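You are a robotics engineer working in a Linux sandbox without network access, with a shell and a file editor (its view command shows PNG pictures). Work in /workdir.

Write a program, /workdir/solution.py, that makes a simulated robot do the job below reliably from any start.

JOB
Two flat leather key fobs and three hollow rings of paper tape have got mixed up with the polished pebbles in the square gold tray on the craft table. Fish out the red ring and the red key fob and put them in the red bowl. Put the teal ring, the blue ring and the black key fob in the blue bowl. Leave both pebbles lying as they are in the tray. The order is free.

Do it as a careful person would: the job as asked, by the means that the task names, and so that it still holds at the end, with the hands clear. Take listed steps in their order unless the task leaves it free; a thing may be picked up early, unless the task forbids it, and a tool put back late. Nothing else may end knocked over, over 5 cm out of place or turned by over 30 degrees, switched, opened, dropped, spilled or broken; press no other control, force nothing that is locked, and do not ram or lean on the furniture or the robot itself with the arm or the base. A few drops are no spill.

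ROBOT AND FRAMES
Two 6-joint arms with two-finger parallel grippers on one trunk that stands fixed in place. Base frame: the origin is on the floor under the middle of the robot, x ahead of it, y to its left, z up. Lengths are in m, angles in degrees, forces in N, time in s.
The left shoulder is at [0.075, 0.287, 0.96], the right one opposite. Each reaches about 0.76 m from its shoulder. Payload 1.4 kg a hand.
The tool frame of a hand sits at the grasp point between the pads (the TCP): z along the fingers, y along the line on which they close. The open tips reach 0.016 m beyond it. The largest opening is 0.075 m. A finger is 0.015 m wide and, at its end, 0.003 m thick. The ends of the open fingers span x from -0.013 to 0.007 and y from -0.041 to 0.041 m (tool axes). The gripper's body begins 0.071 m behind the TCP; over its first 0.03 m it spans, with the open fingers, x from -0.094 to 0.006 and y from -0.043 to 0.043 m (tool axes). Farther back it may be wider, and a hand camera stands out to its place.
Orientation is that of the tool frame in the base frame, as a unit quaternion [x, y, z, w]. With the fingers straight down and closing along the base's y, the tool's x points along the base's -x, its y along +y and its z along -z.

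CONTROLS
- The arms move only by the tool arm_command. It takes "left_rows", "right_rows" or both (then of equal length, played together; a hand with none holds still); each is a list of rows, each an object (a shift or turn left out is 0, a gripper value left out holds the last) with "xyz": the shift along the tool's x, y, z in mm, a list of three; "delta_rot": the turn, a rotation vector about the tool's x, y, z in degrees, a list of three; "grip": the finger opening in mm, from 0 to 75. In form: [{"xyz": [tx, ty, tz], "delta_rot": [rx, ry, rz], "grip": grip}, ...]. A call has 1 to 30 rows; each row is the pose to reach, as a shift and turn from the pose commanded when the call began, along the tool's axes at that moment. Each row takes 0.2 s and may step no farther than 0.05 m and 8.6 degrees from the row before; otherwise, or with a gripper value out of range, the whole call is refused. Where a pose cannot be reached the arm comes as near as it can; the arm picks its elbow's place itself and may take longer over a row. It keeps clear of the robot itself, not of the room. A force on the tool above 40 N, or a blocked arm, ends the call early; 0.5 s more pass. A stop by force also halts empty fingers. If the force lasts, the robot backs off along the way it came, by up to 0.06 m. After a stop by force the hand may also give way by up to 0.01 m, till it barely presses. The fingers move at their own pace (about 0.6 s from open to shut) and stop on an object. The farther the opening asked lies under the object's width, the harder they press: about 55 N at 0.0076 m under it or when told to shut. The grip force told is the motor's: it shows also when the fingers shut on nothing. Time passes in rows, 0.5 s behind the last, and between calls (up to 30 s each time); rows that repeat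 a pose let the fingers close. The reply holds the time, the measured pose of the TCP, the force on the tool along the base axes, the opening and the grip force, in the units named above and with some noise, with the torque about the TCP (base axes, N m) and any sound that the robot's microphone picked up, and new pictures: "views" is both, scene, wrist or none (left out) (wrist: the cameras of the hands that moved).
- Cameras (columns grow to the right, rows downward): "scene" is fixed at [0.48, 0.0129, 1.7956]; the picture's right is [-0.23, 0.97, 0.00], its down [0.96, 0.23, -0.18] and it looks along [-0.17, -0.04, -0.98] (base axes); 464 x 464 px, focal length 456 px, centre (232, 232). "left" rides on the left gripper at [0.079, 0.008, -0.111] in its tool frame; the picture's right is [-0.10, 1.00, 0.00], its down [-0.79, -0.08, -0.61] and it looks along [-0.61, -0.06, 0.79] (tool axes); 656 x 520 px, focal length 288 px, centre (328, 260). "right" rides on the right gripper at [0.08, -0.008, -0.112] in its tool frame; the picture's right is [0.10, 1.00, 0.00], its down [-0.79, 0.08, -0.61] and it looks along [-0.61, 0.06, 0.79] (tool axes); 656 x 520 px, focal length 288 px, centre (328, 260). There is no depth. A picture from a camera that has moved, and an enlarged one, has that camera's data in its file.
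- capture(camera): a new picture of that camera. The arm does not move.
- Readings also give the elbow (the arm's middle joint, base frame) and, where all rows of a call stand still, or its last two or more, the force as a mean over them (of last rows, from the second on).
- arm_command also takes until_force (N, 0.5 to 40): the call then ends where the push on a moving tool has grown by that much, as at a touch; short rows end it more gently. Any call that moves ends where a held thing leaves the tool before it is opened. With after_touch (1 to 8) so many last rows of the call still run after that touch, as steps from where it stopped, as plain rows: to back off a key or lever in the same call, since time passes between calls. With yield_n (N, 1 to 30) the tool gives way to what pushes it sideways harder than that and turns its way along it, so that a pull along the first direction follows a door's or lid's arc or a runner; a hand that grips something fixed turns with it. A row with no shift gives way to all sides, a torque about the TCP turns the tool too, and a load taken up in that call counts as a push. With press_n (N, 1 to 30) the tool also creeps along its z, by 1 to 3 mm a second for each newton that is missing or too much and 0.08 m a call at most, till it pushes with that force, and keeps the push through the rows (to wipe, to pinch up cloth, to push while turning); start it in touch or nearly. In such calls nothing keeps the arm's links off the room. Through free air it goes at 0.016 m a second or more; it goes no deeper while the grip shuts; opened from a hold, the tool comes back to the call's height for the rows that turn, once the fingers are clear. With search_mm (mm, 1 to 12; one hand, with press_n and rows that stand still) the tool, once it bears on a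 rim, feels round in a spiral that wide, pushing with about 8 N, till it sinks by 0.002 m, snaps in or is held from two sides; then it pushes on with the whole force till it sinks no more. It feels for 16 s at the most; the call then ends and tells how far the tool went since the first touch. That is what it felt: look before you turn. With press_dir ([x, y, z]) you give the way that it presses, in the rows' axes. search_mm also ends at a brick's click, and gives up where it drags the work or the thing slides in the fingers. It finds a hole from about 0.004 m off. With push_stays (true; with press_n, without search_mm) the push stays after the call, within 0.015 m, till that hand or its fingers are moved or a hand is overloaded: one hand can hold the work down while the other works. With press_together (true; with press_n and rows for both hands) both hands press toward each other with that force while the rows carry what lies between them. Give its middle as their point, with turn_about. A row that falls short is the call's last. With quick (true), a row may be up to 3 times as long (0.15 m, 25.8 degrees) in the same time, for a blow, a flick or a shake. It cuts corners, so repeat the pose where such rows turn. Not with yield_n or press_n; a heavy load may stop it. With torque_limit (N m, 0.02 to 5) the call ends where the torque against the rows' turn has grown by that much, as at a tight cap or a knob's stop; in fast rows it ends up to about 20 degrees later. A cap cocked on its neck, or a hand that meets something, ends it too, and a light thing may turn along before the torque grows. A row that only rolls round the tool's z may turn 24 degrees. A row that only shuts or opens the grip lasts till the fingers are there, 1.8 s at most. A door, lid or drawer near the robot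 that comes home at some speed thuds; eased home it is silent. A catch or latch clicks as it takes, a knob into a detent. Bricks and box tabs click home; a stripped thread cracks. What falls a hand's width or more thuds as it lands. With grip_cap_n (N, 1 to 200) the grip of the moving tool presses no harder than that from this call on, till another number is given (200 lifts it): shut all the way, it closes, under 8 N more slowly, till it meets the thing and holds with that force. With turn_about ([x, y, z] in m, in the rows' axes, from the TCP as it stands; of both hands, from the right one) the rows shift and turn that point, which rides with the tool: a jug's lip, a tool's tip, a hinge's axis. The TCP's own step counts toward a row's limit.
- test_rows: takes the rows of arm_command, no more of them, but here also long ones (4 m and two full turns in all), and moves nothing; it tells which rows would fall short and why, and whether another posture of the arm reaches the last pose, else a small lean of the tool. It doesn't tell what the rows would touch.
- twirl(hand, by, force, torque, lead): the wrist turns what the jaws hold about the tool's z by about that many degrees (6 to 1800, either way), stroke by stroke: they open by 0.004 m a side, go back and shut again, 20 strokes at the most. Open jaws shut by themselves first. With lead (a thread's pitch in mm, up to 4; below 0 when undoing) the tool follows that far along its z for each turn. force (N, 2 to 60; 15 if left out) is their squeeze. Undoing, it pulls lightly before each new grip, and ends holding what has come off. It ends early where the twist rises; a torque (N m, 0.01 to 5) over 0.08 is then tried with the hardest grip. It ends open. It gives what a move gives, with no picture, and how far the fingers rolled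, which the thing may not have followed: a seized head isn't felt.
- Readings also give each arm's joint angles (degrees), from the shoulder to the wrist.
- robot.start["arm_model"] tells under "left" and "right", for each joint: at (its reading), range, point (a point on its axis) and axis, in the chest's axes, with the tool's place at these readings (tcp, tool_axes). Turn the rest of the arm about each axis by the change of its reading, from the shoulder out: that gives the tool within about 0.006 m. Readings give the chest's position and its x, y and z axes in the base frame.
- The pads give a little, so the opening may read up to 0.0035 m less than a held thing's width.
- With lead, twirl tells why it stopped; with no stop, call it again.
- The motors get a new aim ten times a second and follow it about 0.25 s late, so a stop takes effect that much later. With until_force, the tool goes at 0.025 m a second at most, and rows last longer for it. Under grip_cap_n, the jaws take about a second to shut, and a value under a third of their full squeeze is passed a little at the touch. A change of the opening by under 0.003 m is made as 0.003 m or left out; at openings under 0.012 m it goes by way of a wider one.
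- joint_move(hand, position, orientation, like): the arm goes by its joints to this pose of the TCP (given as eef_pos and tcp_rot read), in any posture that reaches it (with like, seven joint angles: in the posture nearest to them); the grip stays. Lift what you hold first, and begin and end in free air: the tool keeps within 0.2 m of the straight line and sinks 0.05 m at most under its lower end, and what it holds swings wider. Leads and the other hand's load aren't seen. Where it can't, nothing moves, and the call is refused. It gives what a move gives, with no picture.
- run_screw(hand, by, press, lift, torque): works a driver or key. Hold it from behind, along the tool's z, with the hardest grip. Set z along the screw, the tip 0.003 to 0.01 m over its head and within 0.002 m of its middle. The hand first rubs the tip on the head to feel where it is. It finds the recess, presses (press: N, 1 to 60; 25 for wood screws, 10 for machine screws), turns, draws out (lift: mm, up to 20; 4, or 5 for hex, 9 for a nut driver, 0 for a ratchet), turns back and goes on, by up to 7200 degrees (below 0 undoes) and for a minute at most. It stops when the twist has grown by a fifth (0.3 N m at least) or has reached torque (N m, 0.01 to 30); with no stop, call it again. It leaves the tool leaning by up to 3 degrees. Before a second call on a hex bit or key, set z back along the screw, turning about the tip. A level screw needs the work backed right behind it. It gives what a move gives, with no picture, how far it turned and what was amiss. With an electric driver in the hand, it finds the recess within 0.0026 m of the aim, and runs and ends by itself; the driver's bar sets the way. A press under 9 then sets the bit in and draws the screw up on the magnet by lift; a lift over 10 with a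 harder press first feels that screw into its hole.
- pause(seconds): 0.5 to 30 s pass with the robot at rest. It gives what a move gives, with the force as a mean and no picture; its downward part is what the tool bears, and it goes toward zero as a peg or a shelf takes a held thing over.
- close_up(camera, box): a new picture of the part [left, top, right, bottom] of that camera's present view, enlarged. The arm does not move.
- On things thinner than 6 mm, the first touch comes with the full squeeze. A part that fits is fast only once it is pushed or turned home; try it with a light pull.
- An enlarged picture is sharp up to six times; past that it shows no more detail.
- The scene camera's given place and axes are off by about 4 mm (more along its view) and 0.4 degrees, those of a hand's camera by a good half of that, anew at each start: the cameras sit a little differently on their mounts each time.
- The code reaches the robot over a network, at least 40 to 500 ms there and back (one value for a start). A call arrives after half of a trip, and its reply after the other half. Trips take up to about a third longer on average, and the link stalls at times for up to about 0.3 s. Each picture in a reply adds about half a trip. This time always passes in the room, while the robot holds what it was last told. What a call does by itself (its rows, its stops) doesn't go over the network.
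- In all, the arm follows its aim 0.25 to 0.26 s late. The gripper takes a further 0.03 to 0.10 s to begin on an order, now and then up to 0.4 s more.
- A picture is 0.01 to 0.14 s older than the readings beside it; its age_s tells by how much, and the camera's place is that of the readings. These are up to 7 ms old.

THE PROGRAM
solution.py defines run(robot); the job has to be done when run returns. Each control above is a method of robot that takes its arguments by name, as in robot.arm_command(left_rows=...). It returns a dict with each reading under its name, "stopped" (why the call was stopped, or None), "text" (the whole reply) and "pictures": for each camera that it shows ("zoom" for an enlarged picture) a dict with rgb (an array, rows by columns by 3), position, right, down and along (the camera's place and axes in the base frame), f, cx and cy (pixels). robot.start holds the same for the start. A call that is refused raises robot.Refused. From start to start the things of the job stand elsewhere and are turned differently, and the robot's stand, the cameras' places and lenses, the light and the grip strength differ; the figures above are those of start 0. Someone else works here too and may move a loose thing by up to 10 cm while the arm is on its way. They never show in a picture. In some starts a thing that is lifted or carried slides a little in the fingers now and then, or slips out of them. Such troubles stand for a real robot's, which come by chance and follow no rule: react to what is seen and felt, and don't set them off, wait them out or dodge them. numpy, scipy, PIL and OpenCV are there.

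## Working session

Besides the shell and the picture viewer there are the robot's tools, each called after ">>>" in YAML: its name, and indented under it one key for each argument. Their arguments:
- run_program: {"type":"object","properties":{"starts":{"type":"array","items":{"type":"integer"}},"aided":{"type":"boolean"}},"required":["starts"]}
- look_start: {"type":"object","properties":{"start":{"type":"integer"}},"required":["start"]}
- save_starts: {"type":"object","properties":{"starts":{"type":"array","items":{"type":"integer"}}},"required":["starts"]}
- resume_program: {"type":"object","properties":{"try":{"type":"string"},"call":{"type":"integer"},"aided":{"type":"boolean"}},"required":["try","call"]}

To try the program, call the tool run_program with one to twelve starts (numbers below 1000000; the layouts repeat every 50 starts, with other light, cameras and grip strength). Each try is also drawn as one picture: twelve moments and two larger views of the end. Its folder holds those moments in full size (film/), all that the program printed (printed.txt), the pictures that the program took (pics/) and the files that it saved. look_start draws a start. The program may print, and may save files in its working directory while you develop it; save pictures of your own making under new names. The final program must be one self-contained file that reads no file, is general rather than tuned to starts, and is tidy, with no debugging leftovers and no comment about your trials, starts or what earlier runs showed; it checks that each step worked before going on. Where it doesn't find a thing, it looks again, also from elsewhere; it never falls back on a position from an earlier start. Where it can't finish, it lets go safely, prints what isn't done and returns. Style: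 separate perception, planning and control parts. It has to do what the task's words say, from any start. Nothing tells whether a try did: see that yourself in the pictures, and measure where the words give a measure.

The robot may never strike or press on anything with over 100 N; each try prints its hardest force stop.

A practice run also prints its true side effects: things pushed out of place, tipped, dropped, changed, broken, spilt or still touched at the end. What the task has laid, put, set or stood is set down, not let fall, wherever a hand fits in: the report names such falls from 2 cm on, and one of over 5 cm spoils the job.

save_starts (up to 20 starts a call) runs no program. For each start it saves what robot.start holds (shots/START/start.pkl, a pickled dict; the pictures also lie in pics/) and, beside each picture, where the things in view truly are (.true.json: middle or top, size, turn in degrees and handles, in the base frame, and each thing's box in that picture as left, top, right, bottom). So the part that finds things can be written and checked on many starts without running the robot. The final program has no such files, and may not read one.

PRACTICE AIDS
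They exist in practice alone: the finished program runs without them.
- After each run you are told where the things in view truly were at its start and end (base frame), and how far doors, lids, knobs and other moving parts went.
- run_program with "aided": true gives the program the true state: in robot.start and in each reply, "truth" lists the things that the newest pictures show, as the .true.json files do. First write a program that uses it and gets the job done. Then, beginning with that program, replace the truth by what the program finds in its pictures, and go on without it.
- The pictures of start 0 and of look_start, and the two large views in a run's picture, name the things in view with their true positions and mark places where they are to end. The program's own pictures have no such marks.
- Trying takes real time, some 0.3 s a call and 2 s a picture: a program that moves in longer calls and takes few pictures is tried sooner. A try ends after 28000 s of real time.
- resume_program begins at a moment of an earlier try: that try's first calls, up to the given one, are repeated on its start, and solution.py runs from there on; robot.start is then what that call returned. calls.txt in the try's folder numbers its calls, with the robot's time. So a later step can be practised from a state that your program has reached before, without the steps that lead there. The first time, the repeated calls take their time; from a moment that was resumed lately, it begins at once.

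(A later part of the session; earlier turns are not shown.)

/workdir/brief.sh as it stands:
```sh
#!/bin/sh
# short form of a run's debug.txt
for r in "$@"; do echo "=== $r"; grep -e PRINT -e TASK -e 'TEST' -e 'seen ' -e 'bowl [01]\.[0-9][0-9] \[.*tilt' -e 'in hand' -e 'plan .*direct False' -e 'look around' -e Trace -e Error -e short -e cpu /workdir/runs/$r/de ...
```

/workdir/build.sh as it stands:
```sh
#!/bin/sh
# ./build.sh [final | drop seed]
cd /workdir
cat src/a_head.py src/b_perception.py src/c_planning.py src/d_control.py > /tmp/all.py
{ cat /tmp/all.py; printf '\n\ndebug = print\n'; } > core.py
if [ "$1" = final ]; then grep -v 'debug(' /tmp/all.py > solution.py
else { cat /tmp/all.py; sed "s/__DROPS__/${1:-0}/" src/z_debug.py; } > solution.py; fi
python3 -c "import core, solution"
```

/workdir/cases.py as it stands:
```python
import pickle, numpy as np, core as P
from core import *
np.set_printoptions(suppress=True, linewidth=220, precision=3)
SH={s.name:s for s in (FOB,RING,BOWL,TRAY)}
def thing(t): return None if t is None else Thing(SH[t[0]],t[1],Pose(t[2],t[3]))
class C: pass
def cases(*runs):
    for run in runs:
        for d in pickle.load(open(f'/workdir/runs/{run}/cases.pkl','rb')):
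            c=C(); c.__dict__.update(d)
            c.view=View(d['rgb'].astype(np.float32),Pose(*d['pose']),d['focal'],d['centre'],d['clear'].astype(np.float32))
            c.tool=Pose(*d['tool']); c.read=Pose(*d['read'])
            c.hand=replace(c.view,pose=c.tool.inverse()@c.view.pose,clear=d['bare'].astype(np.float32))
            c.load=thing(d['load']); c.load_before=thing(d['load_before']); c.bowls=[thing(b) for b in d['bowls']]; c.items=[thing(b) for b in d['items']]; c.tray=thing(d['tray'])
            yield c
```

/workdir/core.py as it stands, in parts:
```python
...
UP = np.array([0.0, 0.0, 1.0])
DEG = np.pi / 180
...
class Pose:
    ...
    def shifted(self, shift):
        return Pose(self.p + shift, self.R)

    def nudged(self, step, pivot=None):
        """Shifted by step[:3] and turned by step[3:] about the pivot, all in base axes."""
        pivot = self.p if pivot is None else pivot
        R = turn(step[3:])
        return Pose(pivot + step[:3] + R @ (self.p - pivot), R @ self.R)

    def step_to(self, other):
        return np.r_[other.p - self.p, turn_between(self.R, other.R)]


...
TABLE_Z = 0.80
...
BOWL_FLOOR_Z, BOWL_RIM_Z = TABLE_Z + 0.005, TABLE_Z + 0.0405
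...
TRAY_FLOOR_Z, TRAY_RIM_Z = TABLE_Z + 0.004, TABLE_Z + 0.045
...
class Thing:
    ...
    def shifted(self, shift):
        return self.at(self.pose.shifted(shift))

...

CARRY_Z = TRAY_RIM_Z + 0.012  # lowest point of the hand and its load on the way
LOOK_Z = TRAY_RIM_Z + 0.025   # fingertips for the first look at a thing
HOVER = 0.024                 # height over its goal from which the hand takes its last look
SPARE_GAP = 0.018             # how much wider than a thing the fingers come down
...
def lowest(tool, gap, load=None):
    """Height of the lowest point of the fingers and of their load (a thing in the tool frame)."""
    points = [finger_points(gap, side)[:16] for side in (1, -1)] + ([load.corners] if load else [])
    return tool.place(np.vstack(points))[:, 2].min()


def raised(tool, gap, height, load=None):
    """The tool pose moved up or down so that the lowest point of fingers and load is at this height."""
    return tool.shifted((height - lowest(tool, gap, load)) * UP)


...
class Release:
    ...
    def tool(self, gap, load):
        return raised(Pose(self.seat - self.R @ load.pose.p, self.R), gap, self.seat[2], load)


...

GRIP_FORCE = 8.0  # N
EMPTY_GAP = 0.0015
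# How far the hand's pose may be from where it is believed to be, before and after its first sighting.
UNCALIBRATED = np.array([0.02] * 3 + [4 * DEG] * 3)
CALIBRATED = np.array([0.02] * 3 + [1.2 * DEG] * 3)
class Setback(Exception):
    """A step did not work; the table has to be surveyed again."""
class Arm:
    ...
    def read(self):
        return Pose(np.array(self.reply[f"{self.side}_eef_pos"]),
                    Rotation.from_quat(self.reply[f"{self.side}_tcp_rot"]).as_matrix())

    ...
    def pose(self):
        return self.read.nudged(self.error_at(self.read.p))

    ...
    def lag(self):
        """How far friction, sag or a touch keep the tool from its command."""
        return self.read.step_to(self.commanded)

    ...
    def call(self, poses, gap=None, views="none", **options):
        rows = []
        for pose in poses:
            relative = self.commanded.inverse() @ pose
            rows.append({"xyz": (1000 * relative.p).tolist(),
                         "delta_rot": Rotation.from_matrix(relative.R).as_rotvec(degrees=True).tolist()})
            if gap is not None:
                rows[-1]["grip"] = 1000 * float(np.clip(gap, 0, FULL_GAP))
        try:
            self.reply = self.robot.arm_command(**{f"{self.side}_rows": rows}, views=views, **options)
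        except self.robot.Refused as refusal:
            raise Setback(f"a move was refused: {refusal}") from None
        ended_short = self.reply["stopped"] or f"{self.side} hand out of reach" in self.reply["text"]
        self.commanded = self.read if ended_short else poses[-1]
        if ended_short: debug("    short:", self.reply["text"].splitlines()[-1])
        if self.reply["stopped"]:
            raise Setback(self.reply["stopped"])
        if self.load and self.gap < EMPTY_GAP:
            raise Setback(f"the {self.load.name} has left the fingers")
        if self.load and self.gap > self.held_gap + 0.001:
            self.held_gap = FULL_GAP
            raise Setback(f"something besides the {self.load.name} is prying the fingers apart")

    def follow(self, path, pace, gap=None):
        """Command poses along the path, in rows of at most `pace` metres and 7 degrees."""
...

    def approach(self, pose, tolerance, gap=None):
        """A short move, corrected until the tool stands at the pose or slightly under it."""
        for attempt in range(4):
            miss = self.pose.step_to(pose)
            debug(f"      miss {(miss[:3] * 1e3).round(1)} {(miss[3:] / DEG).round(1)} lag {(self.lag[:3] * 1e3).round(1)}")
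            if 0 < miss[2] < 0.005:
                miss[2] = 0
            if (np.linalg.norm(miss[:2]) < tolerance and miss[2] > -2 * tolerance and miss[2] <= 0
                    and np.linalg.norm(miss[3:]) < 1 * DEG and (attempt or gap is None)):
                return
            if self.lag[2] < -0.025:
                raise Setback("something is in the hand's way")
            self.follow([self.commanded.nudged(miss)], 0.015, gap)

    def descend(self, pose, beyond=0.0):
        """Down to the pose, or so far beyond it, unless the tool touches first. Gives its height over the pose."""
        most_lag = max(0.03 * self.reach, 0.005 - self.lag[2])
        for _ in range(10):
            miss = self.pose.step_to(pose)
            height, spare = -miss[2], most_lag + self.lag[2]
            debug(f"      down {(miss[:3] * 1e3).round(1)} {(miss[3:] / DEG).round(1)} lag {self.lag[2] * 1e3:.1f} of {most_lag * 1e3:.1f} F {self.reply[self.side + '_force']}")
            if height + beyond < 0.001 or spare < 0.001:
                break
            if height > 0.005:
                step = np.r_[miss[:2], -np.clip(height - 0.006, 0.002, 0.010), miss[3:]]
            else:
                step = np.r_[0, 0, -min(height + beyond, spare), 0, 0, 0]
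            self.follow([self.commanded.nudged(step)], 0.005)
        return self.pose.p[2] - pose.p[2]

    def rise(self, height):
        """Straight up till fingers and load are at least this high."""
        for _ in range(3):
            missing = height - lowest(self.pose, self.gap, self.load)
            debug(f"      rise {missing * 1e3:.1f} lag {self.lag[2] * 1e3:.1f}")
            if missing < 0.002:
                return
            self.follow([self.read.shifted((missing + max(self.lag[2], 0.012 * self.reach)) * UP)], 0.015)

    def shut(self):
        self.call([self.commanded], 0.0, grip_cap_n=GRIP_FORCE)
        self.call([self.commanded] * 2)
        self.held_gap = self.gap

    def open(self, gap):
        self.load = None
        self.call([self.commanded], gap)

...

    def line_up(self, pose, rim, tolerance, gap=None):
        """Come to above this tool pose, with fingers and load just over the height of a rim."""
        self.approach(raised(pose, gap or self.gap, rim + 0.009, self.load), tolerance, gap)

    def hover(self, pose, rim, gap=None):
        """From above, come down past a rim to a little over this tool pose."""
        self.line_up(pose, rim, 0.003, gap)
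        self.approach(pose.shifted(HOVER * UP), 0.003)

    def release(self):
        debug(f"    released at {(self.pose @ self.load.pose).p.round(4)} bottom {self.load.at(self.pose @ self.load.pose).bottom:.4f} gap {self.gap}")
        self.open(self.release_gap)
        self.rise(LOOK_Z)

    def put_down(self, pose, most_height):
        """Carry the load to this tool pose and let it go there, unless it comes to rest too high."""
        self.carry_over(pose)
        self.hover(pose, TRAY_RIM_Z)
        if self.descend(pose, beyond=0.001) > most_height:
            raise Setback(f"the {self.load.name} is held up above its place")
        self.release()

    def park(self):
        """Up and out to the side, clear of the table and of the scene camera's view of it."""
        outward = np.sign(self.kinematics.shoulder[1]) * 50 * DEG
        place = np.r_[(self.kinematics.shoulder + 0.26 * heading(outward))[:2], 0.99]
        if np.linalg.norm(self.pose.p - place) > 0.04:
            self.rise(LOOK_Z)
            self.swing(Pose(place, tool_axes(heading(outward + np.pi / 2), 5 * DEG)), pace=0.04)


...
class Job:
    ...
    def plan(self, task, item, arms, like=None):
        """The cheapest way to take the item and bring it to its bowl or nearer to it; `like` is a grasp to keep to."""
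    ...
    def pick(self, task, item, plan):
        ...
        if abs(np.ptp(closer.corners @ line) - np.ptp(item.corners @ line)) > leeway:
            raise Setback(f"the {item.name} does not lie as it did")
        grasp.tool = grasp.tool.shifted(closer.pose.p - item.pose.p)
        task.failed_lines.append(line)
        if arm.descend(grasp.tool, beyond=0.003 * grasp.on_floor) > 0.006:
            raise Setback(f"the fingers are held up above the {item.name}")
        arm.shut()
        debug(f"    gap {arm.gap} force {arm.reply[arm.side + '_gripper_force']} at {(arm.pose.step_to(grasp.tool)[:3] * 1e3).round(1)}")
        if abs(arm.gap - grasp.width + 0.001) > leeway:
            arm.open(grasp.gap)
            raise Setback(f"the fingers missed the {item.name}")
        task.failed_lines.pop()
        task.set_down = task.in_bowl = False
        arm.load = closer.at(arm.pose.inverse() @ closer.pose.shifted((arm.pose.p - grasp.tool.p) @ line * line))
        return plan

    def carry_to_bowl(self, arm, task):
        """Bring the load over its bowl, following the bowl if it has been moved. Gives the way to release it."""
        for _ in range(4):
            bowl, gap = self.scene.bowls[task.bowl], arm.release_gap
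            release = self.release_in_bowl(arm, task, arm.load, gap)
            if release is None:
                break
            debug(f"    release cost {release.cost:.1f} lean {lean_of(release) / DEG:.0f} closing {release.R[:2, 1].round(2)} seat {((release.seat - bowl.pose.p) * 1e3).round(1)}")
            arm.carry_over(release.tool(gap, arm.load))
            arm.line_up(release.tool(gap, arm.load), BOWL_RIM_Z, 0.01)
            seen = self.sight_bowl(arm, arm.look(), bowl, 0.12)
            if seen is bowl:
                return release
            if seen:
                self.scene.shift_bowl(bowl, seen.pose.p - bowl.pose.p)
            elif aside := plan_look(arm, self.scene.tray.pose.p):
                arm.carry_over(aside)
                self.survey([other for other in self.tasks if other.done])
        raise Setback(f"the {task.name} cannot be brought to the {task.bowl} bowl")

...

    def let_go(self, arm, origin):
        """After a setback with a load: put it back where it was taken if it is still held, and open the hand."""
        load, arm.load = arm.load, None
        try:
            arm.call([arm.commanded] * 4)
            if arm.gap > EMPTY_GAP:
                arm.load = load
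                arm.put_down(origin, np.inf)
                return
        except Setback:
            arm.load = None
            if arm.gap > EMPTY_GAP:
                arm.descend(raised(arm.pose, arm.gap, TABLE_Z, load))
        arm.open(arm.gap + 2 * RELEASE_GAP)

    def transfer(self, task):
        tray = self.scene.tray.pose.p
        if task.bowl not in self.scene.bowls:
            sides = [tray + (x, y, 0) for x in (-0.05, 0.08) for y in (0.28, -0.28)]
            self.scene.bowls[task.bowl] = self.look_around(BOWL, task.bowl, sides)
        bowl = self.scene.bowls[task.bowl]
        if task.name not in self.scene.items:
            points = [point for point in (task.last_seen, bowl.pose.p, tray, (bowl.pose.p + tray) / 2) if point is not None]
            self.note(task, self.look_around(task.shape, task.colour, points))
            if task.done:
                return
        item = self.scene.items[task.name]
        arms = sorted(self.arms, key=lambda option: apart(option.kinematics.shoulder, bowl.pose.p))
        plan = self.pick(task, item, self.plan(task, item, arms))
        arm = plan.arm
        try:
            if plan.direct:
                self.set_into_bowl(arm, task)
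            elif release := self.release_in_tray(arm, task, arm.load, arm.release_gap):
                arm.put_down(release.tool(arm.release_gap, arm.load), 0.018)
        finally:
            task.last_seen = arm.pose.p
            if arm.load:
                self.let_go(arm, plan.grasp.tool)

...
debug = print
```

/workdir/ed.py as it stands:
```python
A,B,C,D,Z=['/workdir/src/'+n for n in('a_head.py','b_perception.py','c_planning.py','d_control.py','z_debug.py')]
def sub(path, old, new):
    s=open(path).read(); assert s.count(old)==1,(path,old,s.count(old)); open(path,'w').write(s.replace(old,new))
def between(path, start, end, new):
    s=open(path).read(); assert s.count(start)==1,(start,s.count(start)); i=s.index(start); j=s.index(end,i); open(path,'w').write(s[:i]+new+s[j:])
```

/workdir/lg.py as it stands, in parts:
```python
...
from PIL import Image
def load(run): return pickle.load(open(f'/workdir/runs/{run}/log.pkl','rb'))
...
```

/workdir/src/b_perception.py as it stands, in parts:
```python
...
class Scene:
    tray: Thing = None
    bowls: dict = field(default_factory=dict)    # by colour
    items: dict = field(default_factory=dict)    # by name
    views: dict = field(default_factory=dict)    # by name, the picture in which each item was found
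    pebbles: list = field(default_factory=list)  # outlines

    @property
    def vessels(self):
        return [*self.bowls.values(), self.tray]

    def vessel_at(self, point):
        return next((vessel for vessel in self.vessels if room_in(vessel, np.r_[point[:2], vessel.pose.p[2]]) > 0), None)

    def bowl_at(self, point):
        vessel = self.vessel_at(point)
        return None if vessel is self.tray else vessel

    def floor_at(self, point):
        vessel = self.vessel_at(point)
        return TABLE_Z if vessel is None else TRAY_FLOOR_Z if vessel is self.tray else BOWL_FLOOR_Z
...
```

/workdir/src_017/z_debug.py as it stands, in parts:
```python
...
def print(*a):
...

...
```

View /tmp/a.png

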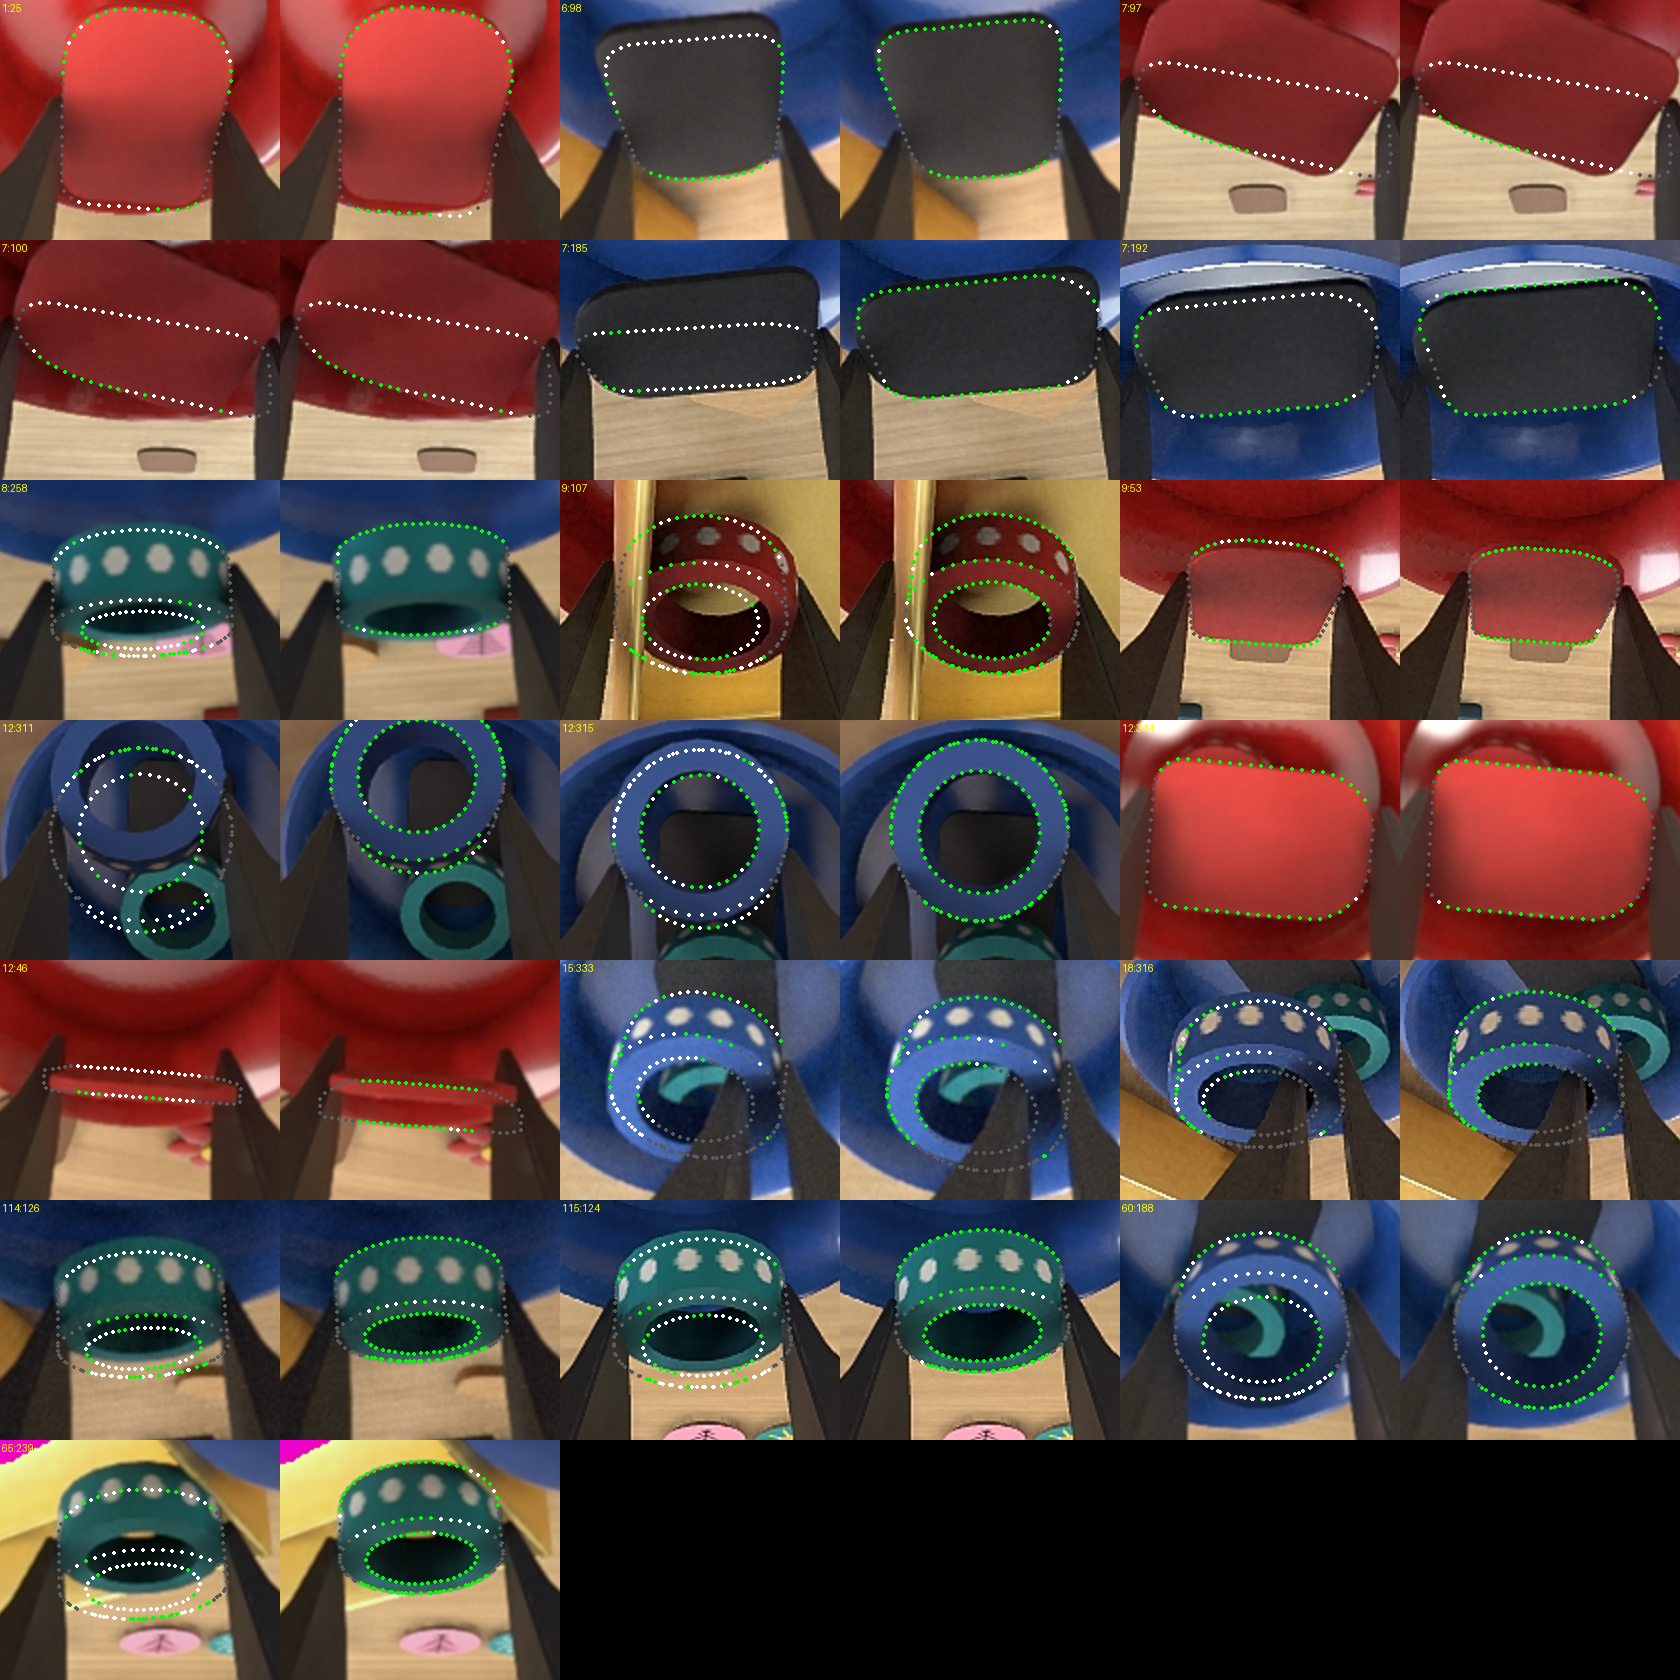

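```bash
cd /workdir && cat > t32.py <<'E'
import glob, numpy as np
from lg import load
import os
lo=[];
for d in sorted(glob.glob('runs/0*')):
    run=os.path.basename(d)
    if run<'008' or not os.path.exists(d+'/log.pkl'): continue
    L=load(run); state={'left':0,'right':0}; mins=[]
    for k,(n,kw,r) in enumerate(L):
        if n!='arm_command': continue
        side='left' if 'left_rows' in kw else 'right'
        rows=kw[side+'_rows']
        if 'grip' in rows[0]: state[side]= rows[0]['grip']==0
        g,f=r[side+'_finger_gap'],r[side+'_gripper_force']
        if r['stopped']: 
            nx=L[k+1][2]
            print('   ',run,k,r['stopped'][:50],g,f,'next',nx.get(side+'_finger_gap'),nx.get(side+'_gripper_force'),round(nx['clock']-r['clock'],1))
        elif state[side] and g>0.003: mins.append((f,k,g))
    print(run,sorted(mins)[:3])
E
python3 t32.py
```

```text
008_start10 [(5.2, 152, 0.0397), (5.3, 150, 0.0397), (5.5, 153, 0.0397)]
008_start9 [(5.7, 305, 0.0406), (5.8, 306, 0.0406), (6.1, 206, 0.0419)]
    009_start11 83 stopped in row 6 (right hand): the held thing left 0.0252 0.0 next 0.0 34.1 1.5
    009_start11 301 stopped in row 6 (left hand): the held thing left  0.0177 0.0 next 0.0 5.0 1.4
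009_start11 [(4.5, 140, 0.0417), (4.7, 131, 0.0417), (4.8, 133, 0.0417)]
    009_start12 26 stopped in row 7 (right hand): the held thing left 0.0264 0.1 next 0.0 3.0 1.5
009_start12 [(4.1, 309, 0.0403), (4.2, 313, 0.0403), (4.3, 308, 0.0403)]
009_start13 [(6.5, 243, 0.0428), (6.6, 265, 0.0433), (6.7, 300, 0.0433)]
009_start14 [(6.3, 197, 0.0407), (6.4, 201, 0.0407), (6.5, 143, 0.0395)]
010_start12 [(4.5, 279, 0.0427), (4.6, 283, 0.0427), (4.9, 282, 0.0427)]
    010_start15 50 stopped in row 4 (right hand): the held thing left 0.0396 0.0 next 0.0187 0.1 1.4
    010_start15 73 stopped in row 1 (right hand): the held thing left 0.0422 0.1 next 0.0154 0.0 1.8
010_start15 [(0.0, 74, 0.0154), (0.1, 51, 0.0187), (4.9, 369, 0.0595)]
010_start16 [(5.9, 63, 0.0396), (6.0, 65, 0.0396), (6.1, 60, 0.0396)]
    010_start17 47 stopped in row 3 (right hand): the held thing left 0.0329 0.1 next 0.0115 0.0 1.4
010_start17 [(0.0, 48, 0.0115), (4.4, 296, 0.0411), (4.5, 297, 0.0411)]
010_start18 [(7.0, 188, 0.0395), (7.2, 201, 0.0395), (7.3, 195, 0.0395)]
    011_start17 22 stopped in row 6 (right hand): the held thing left 0.0196 0.1 next 0.0 22.5 1.4
011_start17 [(4.9, 186, 0.0429), (5.2, 182, 0.0429), (5.2, 187, 0.0429)]
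012_start15 [(6.9, 26, 0.0595), (7.0, 25, 0.0595), (7.1, 31, 0.0595)]
013_start12 [(6.3, 63, 0.0595), (6.6, 66, 0.0595), (6.6, 73, 0.0595)]
    017_start114 163 stopped in row 4 (left hand): the held thing left  0.0369 0.0 next 0.0288 0.1 1.7
017_start114 [(0.0, 165, 0.0206), (0.1, 164, 0.0288), (0.2, 166, 0.0142)]
017_start115 [(7.0, 119, 0.0409), (7.1, 120, 0.0409), (7.3, 98, 0.0396)]
017_start59 [(5.3, 86, 0.0396), (5.3, 91, 0.0396), (5.5, 95, 0.0396)]
017_start60 [(4.3, 46, 0.0398), (4.5, 37, 0.0398), (4.6, 39, 0.0398)]
    017_start65 34 stopped in row 12 (right hand): the held thing lef 0.0139 0.1 next 0.0 28.5 1.4
    017_start65 92 stopped in row 6 (right hand): the held thing left 0.0112 0.1 next 0.0 23.1 1.4
    017_start65 149 stopped in row 16 (left hand): the held thing left 0.0105 0.2 next 0.0 18.6 1.3
    017_start65 206 stopped in row 2 (left hand): the held thing left  0.0235 0.0 next 0.0173 0.0 0.4
    017_start65 207 stopped in row 1 (left hand): the held thing left  0.0173 0.0 next 0.0 1.3 1.4
017_start65 [(5.8, 257, 0.043), (6.0, 265, 0.043), (6.3, 254, 0.043)]
017_start70152 [(4.3, 116, 0.0396), (4.4, 118, 0.0396), (4.8, 117, 0.0396)]
017_start70158 [(6.6, 134, 0.0407), (6.6, 135, 0.0407), (7.0, 132, 0.0407)]
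017_start70164 [(6.2, 104, 0.0595), (6.3, 97, 0.0595), (6.4, 138, 0.0409)]
```

```bash
cd /workdir && cat > /tmp/e.py <<'E'
from ed import *
sub(C,'''CARRY_Z = TRAY_RIM_Z + 0.012  # lowest point of the hand and its load on the way
LOOK_Z = TRAY_RIM_Z + 0.025   # fingertips for the first look at a thing
''','''CLEAR_Z = TRAY_RIM_Z + 0.026  # lowest point of hand and load on the way; the arm may sag and the load slide down
''')
for f in (C,D):
    s=open(f).read().replace('CARRY_Z','CLEAR_Z').replace('LOOK_Z','CLEAR_Z'); open(f,'w').write(s)
sub(D,'''GRIP_FORCE = 8.0  # N
EMPTY_GAP = 0.0015
''','''GRIP_FORCE = 8.0  # N
LEAST_HOLD = 2.0  # N; with less the fingers are still closing
EMPTY_GAP = 0.0015
''')
sub(D,'''    @property
    def release_gap(self):''','''    @property
    def holding(self):
        return self.gap > EMPTY_GAP and self.reply[f"{self.side}_gripper_force"] > LEAST_HOLD

    @property
    def release_gap(self):''')
sub(D,"if self.load and self.gap < EMPTY_GAP:","if self.load and not self.holding:")
between(D,"    def rise(self, height):","    def shut(self):",'''    def rise(self):
        """Straight up till fingers and load are clear of the rims."""
        for _ in range(3):
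            missing = CLEAR_Z - lowest(self.pose, self.gap, self.load)
            debug(f"      rise {missing * 1e3:.1f} lag {self.lag[2] * 1e3:.1f}")
            if missing < 0.002:
                return
            self.follow([self.read.shifted((missing + max(self.lag[2], 0.012 * self.reach)) * UP)], 0.015)

''')
s=open(D).read().replace('self.rise(CLEAR_Z)','self.rise()'); open(D,'w').write(s)
between(D,"    def line_up(self","    def release(self):",'''    def hover(self, pose, rim, gap=None):
        """Line up over this tool pose just above the height of a rim, then come down to a little over the pose."""
        self.approach(raised(pose, gap or self.gap, rim + 0.009, self.load), gap)
        self.approach(pose.shifted(HOVER * UP))

''')
between(D,"    def approach(self","    def descend(",'''    def approach(self, pose, gap=None):
        """A short move, corrected until the tool stands at the pose or slightly under it."""
        for attempt in range(4):
            miss = self.pose.step_to(pose)
            debug(f"      miss {(miss[:3] * 1e3).round(1)} {(miss[3:] / DEG).round(1)} lag {(self.lag[:3] * 1e3).round(1)}")
            if 0 < miss[2] < 0.005:
                miss[2] = 0
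            if (np.linalg.norm(miss[:2]) < 0.003 and -0.006 < miss[2] <= 0 and np.linalg.norm(miss[3:]) < 1 * DEG
                    and (attempt or gap is None)):
                return
            if self.lag[2] < -0.025:
                raise Setback("something is in the hand's way")
            self.follow([self.commanded.nudged(miss)], 0.015, gap)

''')
sub(D,'''            arm.line_up(release.tool(gap, arm.load), BOWL_RIM_Z, 0.01)
''','')
between(D,"    def let_go(self, arm, origin):","    def transfer(self",'')
sub(D,'''    def park(self):''','''    def let_go(self, origin):
        """After a setback with a load: put it back where it was taken, or else down on the spot, and open."""
        try:
            if self.holding:
                self.put_down(origin, np.inf)
        except Setback:
            if self.holding:
                self.descend(raised(self.pose, self.gap, TABLE_Z, self.load))
        finally:
            if self.load:
                self.open(self.release_gap)

    def park(self):''')
sub(D,"self.let_go(arm, plan.grasp.tool)","arm.let_go(plan.grasp.tool)")
sub(D,"if abs(arm.gap - grasp.width + 0.001) > leeway:","if not arm.holding or abs(arm.gap - grasp.width + 0.001) > leeway:")
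E
python3 /tmp/e.py && ./build.sh 0 && grep -n "CLEAR_Z\|line_up\|rise(" src/*.py | cut -c1-170; cat t20.py | head -40
```

```text
src/c_planning.py:7:CLEAR_Z = TRAY_RIM_Z + 0.026  # lowest point of hand and load on the way; the arm may sag and the load slide down
src/c_planning.py:226:    costs = (strain(arm, tools, [raised(option.tool, option.gap, CLEAR_Z) for option in options])
src/c_planning.py:284:    costs = (crowding(room + 0.002) + strain(arm, tools, [raised(tool, gap, CLEAR_Z, load) for tool in tools])
src/c_planning.py:292:    tools = [Pose(np.r_[point[:2], CLEAR_Z + 0.06], tool_axes(across, lean)) for lean in np.arange(15, 61, 5) * DEG]
src/d_control.py:180:    def rise(self):
src/d_control.py:183:            missing = CLEAR_Z - lowest(self.pose, self.gap, self.load)
src/d_control.py:200:        self.rise()
src/d_control.py:201:        self.swing(raised(pose, self.gap, CLEAR_Z, self.load), pace=0.025)
src/d_control.py:211:        self.rise()
src/d_control.py:238:            self.rise()
src/d_control.py:400:            arm.swing(raised(plan.grasp.tool, plan.grasp.gap, CLEAR_Z), gap=plan.grasp.gap)
# planner coverage for things lying anywhere in the tray
from cases import *; import svy, sys, time
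from lg import load
P.debug=lambda *a:None
run=sys.argv[1]; N=int(sys.argv[2]); rng=np.random.default_rng(1)
sv=svy.surveys(run)[0]; cam=svy.Cam(sv); job=Job(cam); job.survey(job.tasks); base=job.scene; print('tray',base.tray.pose.p)
for task in job.tasks:
    bad=[];costs=[];t=time.process_time(); kinds=0; det=0
    home=base.items[task.name]
    earlier=[k.name for k in job.tasks[:job.tasks.index(task)]]
    while len(costs)+len(bad)<N:
        sc=Scene(base.tray,dict(base.bowls),{n:i for n,i in base.items.items() if n not in earlier},pebbles=base.pebbles); job.scene=sc
        d=rng.uniform(-.1,.1,2)
        if np.linalg.norm(d)>0.1: continue
        it=home.at(Pose(home.pose.p+np.r_[d,0],turn(rng.uniform(0,6.3)*UP)))
        if Obstacles(sc,it,sc.tray).distance(it.corners).min()<-0.001 or Obstacles(sc,it,sc.tray).distance(it.pose.p[None]).min()<0.012: continue
        sc.items[it.name]=it
        arms=sorted(job.arms,key=lambda a:apart(a.kinematics.shoulder,sc.bowls[task.bowl].pose.p))
        try:
            pl=job.plan(task,it,arms); costs.append(pl.cost); kinds+=pl.grasp.width<0.02; det+=not pl.direct
        except Setback: bad.append((*(it.pose.p-sc.tray.pose.p)[:2].round(3),round(np.degrees(np.arctan2(it.pose.R[1,0],it.pose.R[0,0]))%180)))
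    print(task.name,'none',len(bad),'wall',kinds,'detour',det,'cost',np.quantile(costs,[.5,.9,1]).round(1),'cpu',round((time.process_time()-t)/N,1),[tuple(float(x) for x in b) for b in bad],flush=True)
```

```bash
cd /workdir && ./brief.sh 017_start59 017_start60 017_start70152 017_start114; for r in 59 60 70152; do echo == $r; grep -B14 -A22 "not where it was" runs/017_start$r/debug.txt | grep -v "miss\|rise\|log\|down" | cut -c1-150; done
```

```text
=== 017_start59

TASK red key fob 1 | s1.00 s1.00 h0.81 b0.91 h0.98 b0.94
TASK red ring 1 | s1.00 s0.99 h0.96 b0.93 h0.99 b0.96
TASK black key fob 1 | s1.00 s1.00 h0.95 b1.00 h0.95 b0.98
TASK teal ring 1 | s0.98 s0.00 <PRINT Setback: the teal ring is not where it was>
TASK teal ring 2 | s0.99 s0.99 h0.92 b1.00 h0.95 b0.98
TASK blue ring 1 | s0.99 s0.99 h0.92 b0.98 h0.66 b1.00 <PRINT Done: all five things were set down and seen in their bowls.> <cpu 51.142265509>
=== 017_start60

TASK red key fob 1 | s1.00 s0.00 <PRINT Setback: the red key fob is not where it was>
TASK red key fob 2 | s1.00 s1.00 h0.95 b0.87 h1.00 b0.90
TASK red ring 1 | s0.99 s0.99 h0.87 b0.89 h0.65 b0.96
TASK black key fob 1 | s1.00 s1.00 h0.88 b1.00 h1.00 b1.00
TASK teal ring 1 | s0.99 s0.99 h0.90 b1.00 h0.94 b0.98
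TASK blue ring 1 | s1.00 s0.99 h0.76 b0.95 h0.79 b0.96 h0.39 b0.98 h0.49 b0.98 h0.56 b0.98 h0.35 b0.98 <PRINT Done: all five things were set down and seen in their bowls.> <cpu 45.958600426>
=== 017_start70152

TASK red key fob 1 | s1.00 s1.00 h0.98 b0.92 h0.98 b0.92
TASK red ring 1 | s0.98 s0.00 <PRINT Setback: the red ring is not where it was>
TASK red ring 2 | s1.00 s0.98 h0.48 b0.96 h0.98 b0.96
TASK black key fob 1 | s1.00 s1.00 h1.00 b1.00 h1.00 b1.00
TASK teal ring 1 | s0.99 s0.99 h0.91 b1.00 h0.93 b1.00
TASK blue ring 1 | s0.99 s0.99 h0.62 b1.00 h0.64 b1.00 <PRINT Done: all five things were set down and seen in their bowls.> <cpu 45.371251613999995>
=== 017_start114

TASK red key fob 1 | s1.00 s1.00 h0.79 b0.93 h1.00 b0.88
TASK red ring 1 | s0.99 s0.98 h0.96 b0.94 h0.67 b0.92
TASK black key fob 1 | s1.00 s1.00 h0.89 b1.00 h0.80 b1.00
TASK teal ring 1 | s0.98 s0.99 h0.71 b1.00 h0.71 b1.00
TASK blue ring 1 | s0.99 s0.99 h0.69 b0.96 h0.68 b0.98 <    short: stopped in row 4 (left hand): the held thing left the tool; the commanded pose is now the measured > <PRINT Setback: stopped in row 4 (left hand): the held thing left the tool; the commanded pose is now the measu>
TASK blue ring 1 | s0.98 s0.98 h0.87 b0.96 h0.70 b0.95 <PRINT Done: all five things were set down and seen in their bowls.> <cpu 48.924921811>
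== 59
TASK teal ring 1
    plan left direct True lean 24 closing [0.5  0.87] width 0.044 gap 0.062 cost 0.9 of 1.6
    seen 0.98 [ 0.6 -0.6 -0. ] tilt 1
    support [0.98 0.99] sight [1.  0.7] tilt 0 moved [-0.6 -0.2 -0.2]
    error [ 9.5 -1.1 -1.6] [-0.2 -0.1 -0.7] mount 0.98
    plan left direct True lean 24 closing [0.5  0.87] width 0.044 gap 0.062 cost 0.9 of 1.6
    seen 0.00 [-12.4 -20.4   3.9] tilt 1
PRINT Setback: the teal ring is not where it was
  gold tray 1.00 [ 0.4359 -0.0029  0.845 ] first 1.00
  red bowl 0.95 [ 0.4417 -0.2991  0.8405] first 1.00
  blue bowl 1.00 [0.4762 0.2773 0.8405] first 1.00
  red ring 0.96 [ 0.4413 -0.3023  0.813 ] tilt 0
  teal ring 0.95 [0.4049 0.0475 0.812 ] tilt 0
  blue ring 0.95 [ 0.3706 -0.002   0.812 ] tilt 0
  red key fob 0.92 [ 0.4413 -0.2987  0.8068] tilt 0
  black key fob 1.00 [0.4753 0.2778 0.8068] tilt 0
  pebbles [array([ 0.45 , -0.002]), array([ 0.525, -0.003])]
TASK teal ring 2
    plan left direct True lean 24 closing [0.98 0.17] width 0.044 gap 0.062 cost 1.1 of 1.8
    seen 0.99 [ 0.   0.1 -0.4] tilt 1
    support [0.99 0.97] sight [1.  0.9] tilt 0 moved [-0.2  0.4  0.4]
    error [10.3 -0.1 -0.5] [-0.6 -0.3 -0.7] mount 1.00
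== 60
TASK red key fob 1
    plan right direct True lean 6 closing [-1.   -0.01] width 0.040 gap 0.058 cost 0.5 of 0.5
    seen 1.00 [10.7  3.   1.3] tilt 1
    support [1.   0.99 0.   0.99 1.  ] sight [1.  1.  0.  0.6 1. ] tilt 1 moved [ 0.3  0.  -1. ]
    error [-9.4 -0.2 -2.3] [-1.8  0.6  0. ] mount 0.96
    plan right direct True lean 6 closing [-1.   -0.02] width 0.040 gap 0.058 cost 0.5 of 0.5
    seen 0.00 [-7.8 -7.7  2.3] tilt 3
PRINT Setback: the red key fob is not where it was
  gold tray 1.00 [0.4641 0.0075 0.845 ] first 0.94
  red bowl 0.89 [ 0.4818 -0.219   0.8405] first 1.00
  blue bowl 1.00 [0.5156 0.3052 0.8405] first 1.00
  red ring 0.88 [ 0.5141 -0.0418  0.812 ] tilt 0
  teal ring 0.85 [0.5134 0.0631 0.812 ] tilt 0
  blue ring 1.00 [0.3989 0.0071 0.812 ] tilt 0
  red key fob 1.00 [ 0.3739 -0.0713  0.8058] tilt 0
  black key fob 1.00 [0.4435 0.0726 0.8058] tilt 0
  pebbles [array([0.553, 0.013]), array([0.479, 0.009])]
TASK red key fob 2
    plan right direct True lean 6 closing [-1.   -0.03] width 0.040 gap 0.050 cost 7.6 of 7.6
    seen 1.00 [-0.1  2.1 -1.2] tilt 1
    support [1.   0.99 1.  ] sight [1.  1.  0.5] tilt 1 moved [ 0.4  0.  -1.1]
    error [-9.  -1.8 -2. ] [-2.2  0.5  0. ] mount 0.98
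    plan right direct True lean 6 closing [-1.   -0.03] width 0.040 gap 0.050 cost 7.0 of 7.0
== 70152
    plan right direct True lean 21 closing [-0.34  0.94] width 0.044 gap 0.062 cost 0.6 of 0.8
    seen 0.98 [ 2.8 -0.8  3.7] tilt 1
    support [0.99 0.99 0.82 1.  ] sight [1.  1.  0.3 1. ] tilt 1 moved [-0.7 -0.1 -0.2]
    error [ 4.2 -2.2 -5.6] [-2.   1.7  0.6] mount 1.00
    plan right direct True lean 21 closing [-0.34  0.94] width 0.044 gap 0.062 cost 1.0 of 1.1
    seen 0.00 [-11.1  22.9   0.5] tilt 1
PRINT Setback: the red ring is not where it was
  gold tray 1.00 [ 0.5309 -0.0466  0.845 ] first 1.00
  red bowl 0.97 [ 0.5157 -0.3595  0.8405] first 0.99
  blue bowl 1.00 [0.5086 0.247  0.8405] first 1.00
  red ring 0.94 [ 0.4935 -0.1404  0.812 ] tilt 0
  teal ring 0.88 [0.5811 0.009  0.812 ] tilt 0
  blue ring 0.96 [ 0.4658 -0.0466  0.812 ] tilt 0
  red key fob 1.00 [ 0.5141 -0.3599  0.8068] tilt 0
  black key fob 1.00 [0.5107 0.0188 0.8058] tilt 0
  pebbles [array([ 0.544, -0.045]), array([ 0.621, -0.041])]
TASK red ring 2
    plan right direct True lean 6 closing [-0.94  0.34] width 0.044 gap 0.062 cost 1.3 of 1.5
    seen 1.00 [ 0.7 -1.8  0.5] tilt 0
    support [1.  0.8] sight [1.  0.3] tilt 0 moved [ 0.1 -0.   0.7]
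    error [ 6.7 -1.3 -1. ] [-2.6  1.   1.2] mount 1.00
    plan right direct True lean 6 closing [-0.94  0.34] width 0.044 gap 0.062 cost 1.3 of 1.5
```

>>> run_program:
  starts: [65,60,57,58,112,70165]

```text
start 65: the program ran to its end; ended at 271 s after 180 calls; force stops 0; side effects: none; picture: runs/018_start65/film.png
truly, at the start (base frame, m): paper tape roll middle [0.525, 0.0, 0.812], turned 90.0 degrees; cat bowl middle [0.391, -0.246, 0.82], turned -6.0 degrees; paper tape roll middle [0.525, 0.105, 0.812], turned 90.0 degrees; cat bowl middle [0.426, 0.344, 0.82], turned 103.0 degrees; paper tape roll middle [0.41, 0.05, 0.812], turned 90.0 degrees; leather key fob middle [0.455, 0.115, 0.806], turned -180.0 degrees; leather key fob middle [0.455, -0.015, 0.806], turned -180.0 degrees; leather key fob middle [0.68, -0.23, 0.802], turned 90.0 degrees; felt flower middle [0.66, -0.14, 0.804], turned 90.0 degrees; leftover yarn ball middle [0.66, -0.48, 0.825], turned 90.0 degrees; gold tray middle [0.475, 0.05, 0.822], turned 90.0 degrees; polished pebble middle [0.49, 0.052, 0.813], turned 180.0 degrees; wooden star plaque middle [0.686, -0.06, 0.804], turned 90.0 degrees; polished pebble middle [0.565, 0.053, 0.813], turned 90.0 degrees; settled paint bottle middle [0.78, -0.44, 0.847], turned 90.0 degrees; resin pendant mould middle [0.67, 0.04, 0.808], turned 90.0 degrees
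truly, at the end (base frame, m): paper tape roll middle [0.392, -0.245, 0.816], turned 77.0 degrees; cat bowl middle [0.391, -0.244, 0.82], turned -6.0 degrees; paper tape roll middle [0.452, 0.348, 0.816], turned 23.0 degrees; cat bowl middle [0.426, 0.344, 0.82], turned 103.0 degrees; paper tape roll middle [0.402, 0.34, 0.816], turned 130.0 degrees; leather key fob middle [0.424, 0.344, 0.807], turned -80.0 degrees; leather key fob middle [0.391, -0.244, 0.807], turned 100.0 degrees
Setback: the teal ring is not where it was
Done: all five things were set down and seen in their bowls.

start 60: the program ran to its end; ended at 273 s after 181 calls; force stops 0; side effects: none; picture: runs/018_start60/film.png
truly, at the start (base frame, m): paper tape roll middle [0.525, -0.05, 0.812], turned 90.0 degrees; cat bowl middle [0.491, -0.227, 0.82], turned 15.0 degrees; paper tape roll middle [0.525, 0.055, 0.812], turned 90.0 degrees; cat bowl middle [0.529, 0.297, 0.82], turned -116.0 degrees; paper tape roll middle [0.41, 0.0, 0.812], turned 90.0 degrees; leather key fob middle [0.455, 0.065, 0.806], turned -180.0 degrees; leather key fob middle [0.455, -0.065, 0.806], turned -180.0 degrees; gold tray middle [0.475, 0.0, 0.822], turned 90.0 degrees; polished pebble middle [0.49, 0.002, 0.813], turned 180.0 degrees; polished pebble middle [0.565, 0.003, 0.813], turned 90.0 degrees
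truly, at the end (base frame, m): paper tape roll middle [0.492, -0.228, 0.816], turned 70.0 degrees; cat bowl middle [0.491, -0.227, 0.82], turned 15.0 degrees; paper tape roll middle [0.555, 0.298, 0.816], turned 119.0 degrees; cat bowl middle [0.529, 0.297, 0.82], turned -116.0 degrees; paper tape roll middle [0.504, 0.297, 0.816], turned 129.0 degrees; leather key fob middle [0.526, 0.298, 0.807], turned -91.0 degrees; leather key fob middle [0.489, -0.228, 0.807], turned 99.0 degrees
Done: all five things were set down and seen in their bowls.

start 57: the program ran to its end; ended at 335 s after 180 calls; force stops 0; side effects: none; picture: runs/018_start57/film.png
truly, at the start (base frame, m): paper tape roll middle [0.575, -0.1, 0.812], turned 90.0 degrees; cat bowl middle [0.463, -0.327, 0.82], turned 79.0 degrees; paper tape roll middle [0.575, 0.005, 0.812], turned 90.0 degrees; cat bowl middle [0.594, 0.171, 0.82], turned -106.0 degrees; paper tape roll middle [0.46, -0.05, 0.812], turned 90.0 degrees; leather key fob middle [0.505, 0.015, 0.806], turned -180.0 degrees; leather key fob middle [0.505, -0.115, 0.806], turned -180.0 degrees; gold tray middle [0.525, -0.05, 0.822], turned 90.0 degrees; polished pebble middle [0.54, -0.048, 0.813], turned 180.0 degrees; polished pebble middle [0.615, -0.047, 0.813], turned 90.0 degrees
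truly, at the end (base frame, m): paper tape roll middle [0.462, -0.327, 0.816], turned 68.0 degrees; cat bowl middle [0.463, -0.327, 0.82], turned 79.0 degrees; paper tape roll middle [0.617, 0.165, 0.816], turned 90.0 degrees; cat bowl middle [0.591, 0.171, 0.82], turned -104.0 degrees; paper tape roll middle [0.569, 0.176, 0.816], turned 121.0 degrees; leather key fob middle [0.588, 0.174, 0.807], turned -100.0 degrees; leather key fob middle [0.462, -0.329, 0.807], turned 79.0 degrees
Done: all five things were set down and seen in their bowls.

start 58: the program ran to its end; ended at 322 s after 185 calls; force stops 0; side effects: none; picture: runs/018_start58/film.png
truly, at the start (base frame, m): paper tape roll middle [0.525, -0.05, 0.812], turned 90.0 degrees; cat bowl middle [0.469, -0.309, 0.82], turned 52.0 degrees; paper tape roll middle [0.525, 0.055, 0.812], turned 90.0 degrees; cat bowl middle [0.466, 0.301, 0.82], turned 31.0 degrees; paper tape roll middle [0.41, 0.0, 0.812], turned 90.0 degrees; leather key fob middle [0.455, 0.065, 0.806], turned -180.0 degrees; leather key fob middle [0.455, -0.065, 0.806], turned -180.0 degrees; badge blank middle [0.68, 0.32, 0.802], turned 90.0 degrees; felt flower middle [0.66, -0.19, 0.804], turned 90.0 degrees; leather key fob middle [0.68, -0.28, 0.802], turned 90.0 degrees; badge blank middle [0.68, 0.38, 0.802], turned 90.0 degrees; wooden heart plaque middle [0.695, 0.22, 0.804], turned 90.0 degrees; gold tray middle [0.475, 0.0, 0.822], turned 90.0 degrees; polished pebble middle [0.49, 0.002, 0.813], turned 180.0 degrees; badge blank middle [0.68, 0.44, 0.802], turned 90.0 degrees; polished pebble middle [0.565, 0.003, 0.813], turned 90.0 degrees
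truly, at the end (base frame, m): paper tape roll middle [0.47, -0.309, 0.816], turned 60.0 degrees; cat bowl middle [0.469, -0.309, 0.82], turned 52.0 degrees; paper tape roll middle [0.492, 0.304, 0.816], turned 91.0 degrees; cat bowl middle [0.465, 0.302, 0.82], turned 31.0 degrees; paper tape roll middle [0.441, 0.3, 0.816], turned 130.0 degrees; leather key fob middle [0.465, 0.302, 0.807], turned -79.0 degrees; leather key fob middle [0.47, -0.308, 0.807], turned 90.0 degrees
Setback: the teal ring is not where it was
Done: all five things were set down and seen in their bowls.

start 112: the program ran to its end; ended at 243 s after 170 calls; force stops 0; side effects: none; picture: runs/018_start112/film.png
truly, at the start (base frame, m): paper tape roll middle [0.525, 0.0, 0.812], turned 90.0 degrees; cat bowl middle [0.542, -0.211, 0.82], turned -6.0 degrees; paper tape roll middle [0.525, 0.105, 0.812], turned 90.0 degrees; cat bowl middle [0.398, 0.281, 0.82], turned 109.0 degrees; paper tape roll middle [0.41, 0.05, 0.812], turned 90.0 degrees; leather key fob middle [0.455, 0.115, 0.806], turned -180.0 degrees; leather key fob middle [0.455, -0.015, 0.806], turned -180.0 degrees; leather key fob middle [0.68, -0.23, 0.802], turned 90.0 degrees; felt flower middle [0.66, -0.14, 0.804], turned 90.0 degrees; gold tray middle [0.475, 0.05, 0.822], turned 90.0 degrees; polished pebble middle [0.49, 0.052, 0.813], turned 180.0 degrees; leftover yarn ball middle [0.66, -0.48, 0.825], turned 90.0 degrees; polished pebble middle [0.565, 0.053, 0.813], turned 90.0 degrees; wooden star plaque middle [0.686, -0.06, 0.804], turned 90.0 degrees; settled paint bottle middle [0.78, -0.44, 0.847], turned 90.0 degrees; resin pendant mould middle [0.67, 0.04, 0.808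], turned 90.0 degrees
truly, at the end (base frame, m): paper tape roll middle [0.541, -0.212, 0.816], turned 64.0 degrees; cat bowl middle [0.542, -0.211, 0.82], turned -6.0 degrees; paper tape roll middle [0.424, 0.28, 0.816], turned 114.0 degrees; cat bowl middle [0.398, 0.281, 0.82], turned 109.0 degrees; paper tape roll middle [0.375, 0.282, 0.816], turned 126.0 degrees; leather key fob middle [0.397, 0.282, 0.807], turned -100.0 degrees; leather key fob middle [0.541, -0.212, 0.807], turned 99.0 degrees
truly, parts that move: glue gun dock power switch turns from 0 (shut) to 24 (open) degrees: -0 at the start, -0 to -0 on the way, -0 at the end
Done: all five things were set down and seen in their bowls.

start 70165: the program ran to its end; ended at 291 s after 192 calls; force stops 0; side effects: none; picture: runs/018_start70165/film.png
truly, at the start (base frame, m): paper tape roll middle [0.525, 0.0, 0.812], turned 90.0 degrees; cat bowl middle [0.391, -0.246, 0.82], turned -6.0 degrees; paper tape roll middle [0.525, 0.105, 0.812], turned 90.0 degrees; cat bowl middle [0.426, 0.344, 0.82], turned 103.0 degrees; paper tape roll middle [0.41, 0.05, 0.812], turned 90.0 degrees; leather key fob middle [0.455, 0.115, 0.806], turned -180.0 degrees; leather key fob middle [0.455, -0.015, 0.806], turned -180.0 degrees; leather key fob middle [0.68, -0.23, 0.802], turned 90.0 degrees; gold tray middle [0.475, 0.05, 0.822], turned 90.0 degrees; polished pebble middle [0.49, 0.052, 0.813], turned 180.0 degrees; felt flower middle [0.66, -0.14, 0.804], turned 90.0 degrees; leftover yarn ball middle [0.66, -0.48, 0.825], turned 90.0 degrees; polished pebble middle [0.565, 0.053, 0.813], turned 90.0 degrees; wooden star plaque middle [0.686, -0.06, 0.804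], turned 90.0 degrees; settled paint bottle middle [0.78, -0.44, 0.847], turned 90.0 degrees; resin pendant mould middle [0.67, 0.11, 0.808], turned 90.0 degrees
truly, at the end (base frame, m): paper tape roll middle [0.39, -0.247, 0.816], turned 66.0 degrees; cat bowl middle [0.391, -0.246, 0.82], turned -6.0 degrees; paper tape roll middle [0.453, 0.349, 0.816], turned 113.0 degrees; cat bowl middle [0.427, 0.345, 0.82], turned 103.0 degrees; paper tape roll middle [0.403, 0.341, 0.816], turned 130.0 degrees; leather key fob middle [0.426, 0.345, 0.807], turned -80.0 degrees; leather key fob middle [0.388, -0.245, 0.807], turned 100.0 degrees
truly, parts that move: glue gun dock power switch turns from 0 (shut) to 24 (open) degrees: -0 at the start, -0 to -0 on the way, -0 at the end
Setback: the red ring is not where it was
Done: all five things were set down and seen in their bowls.
```

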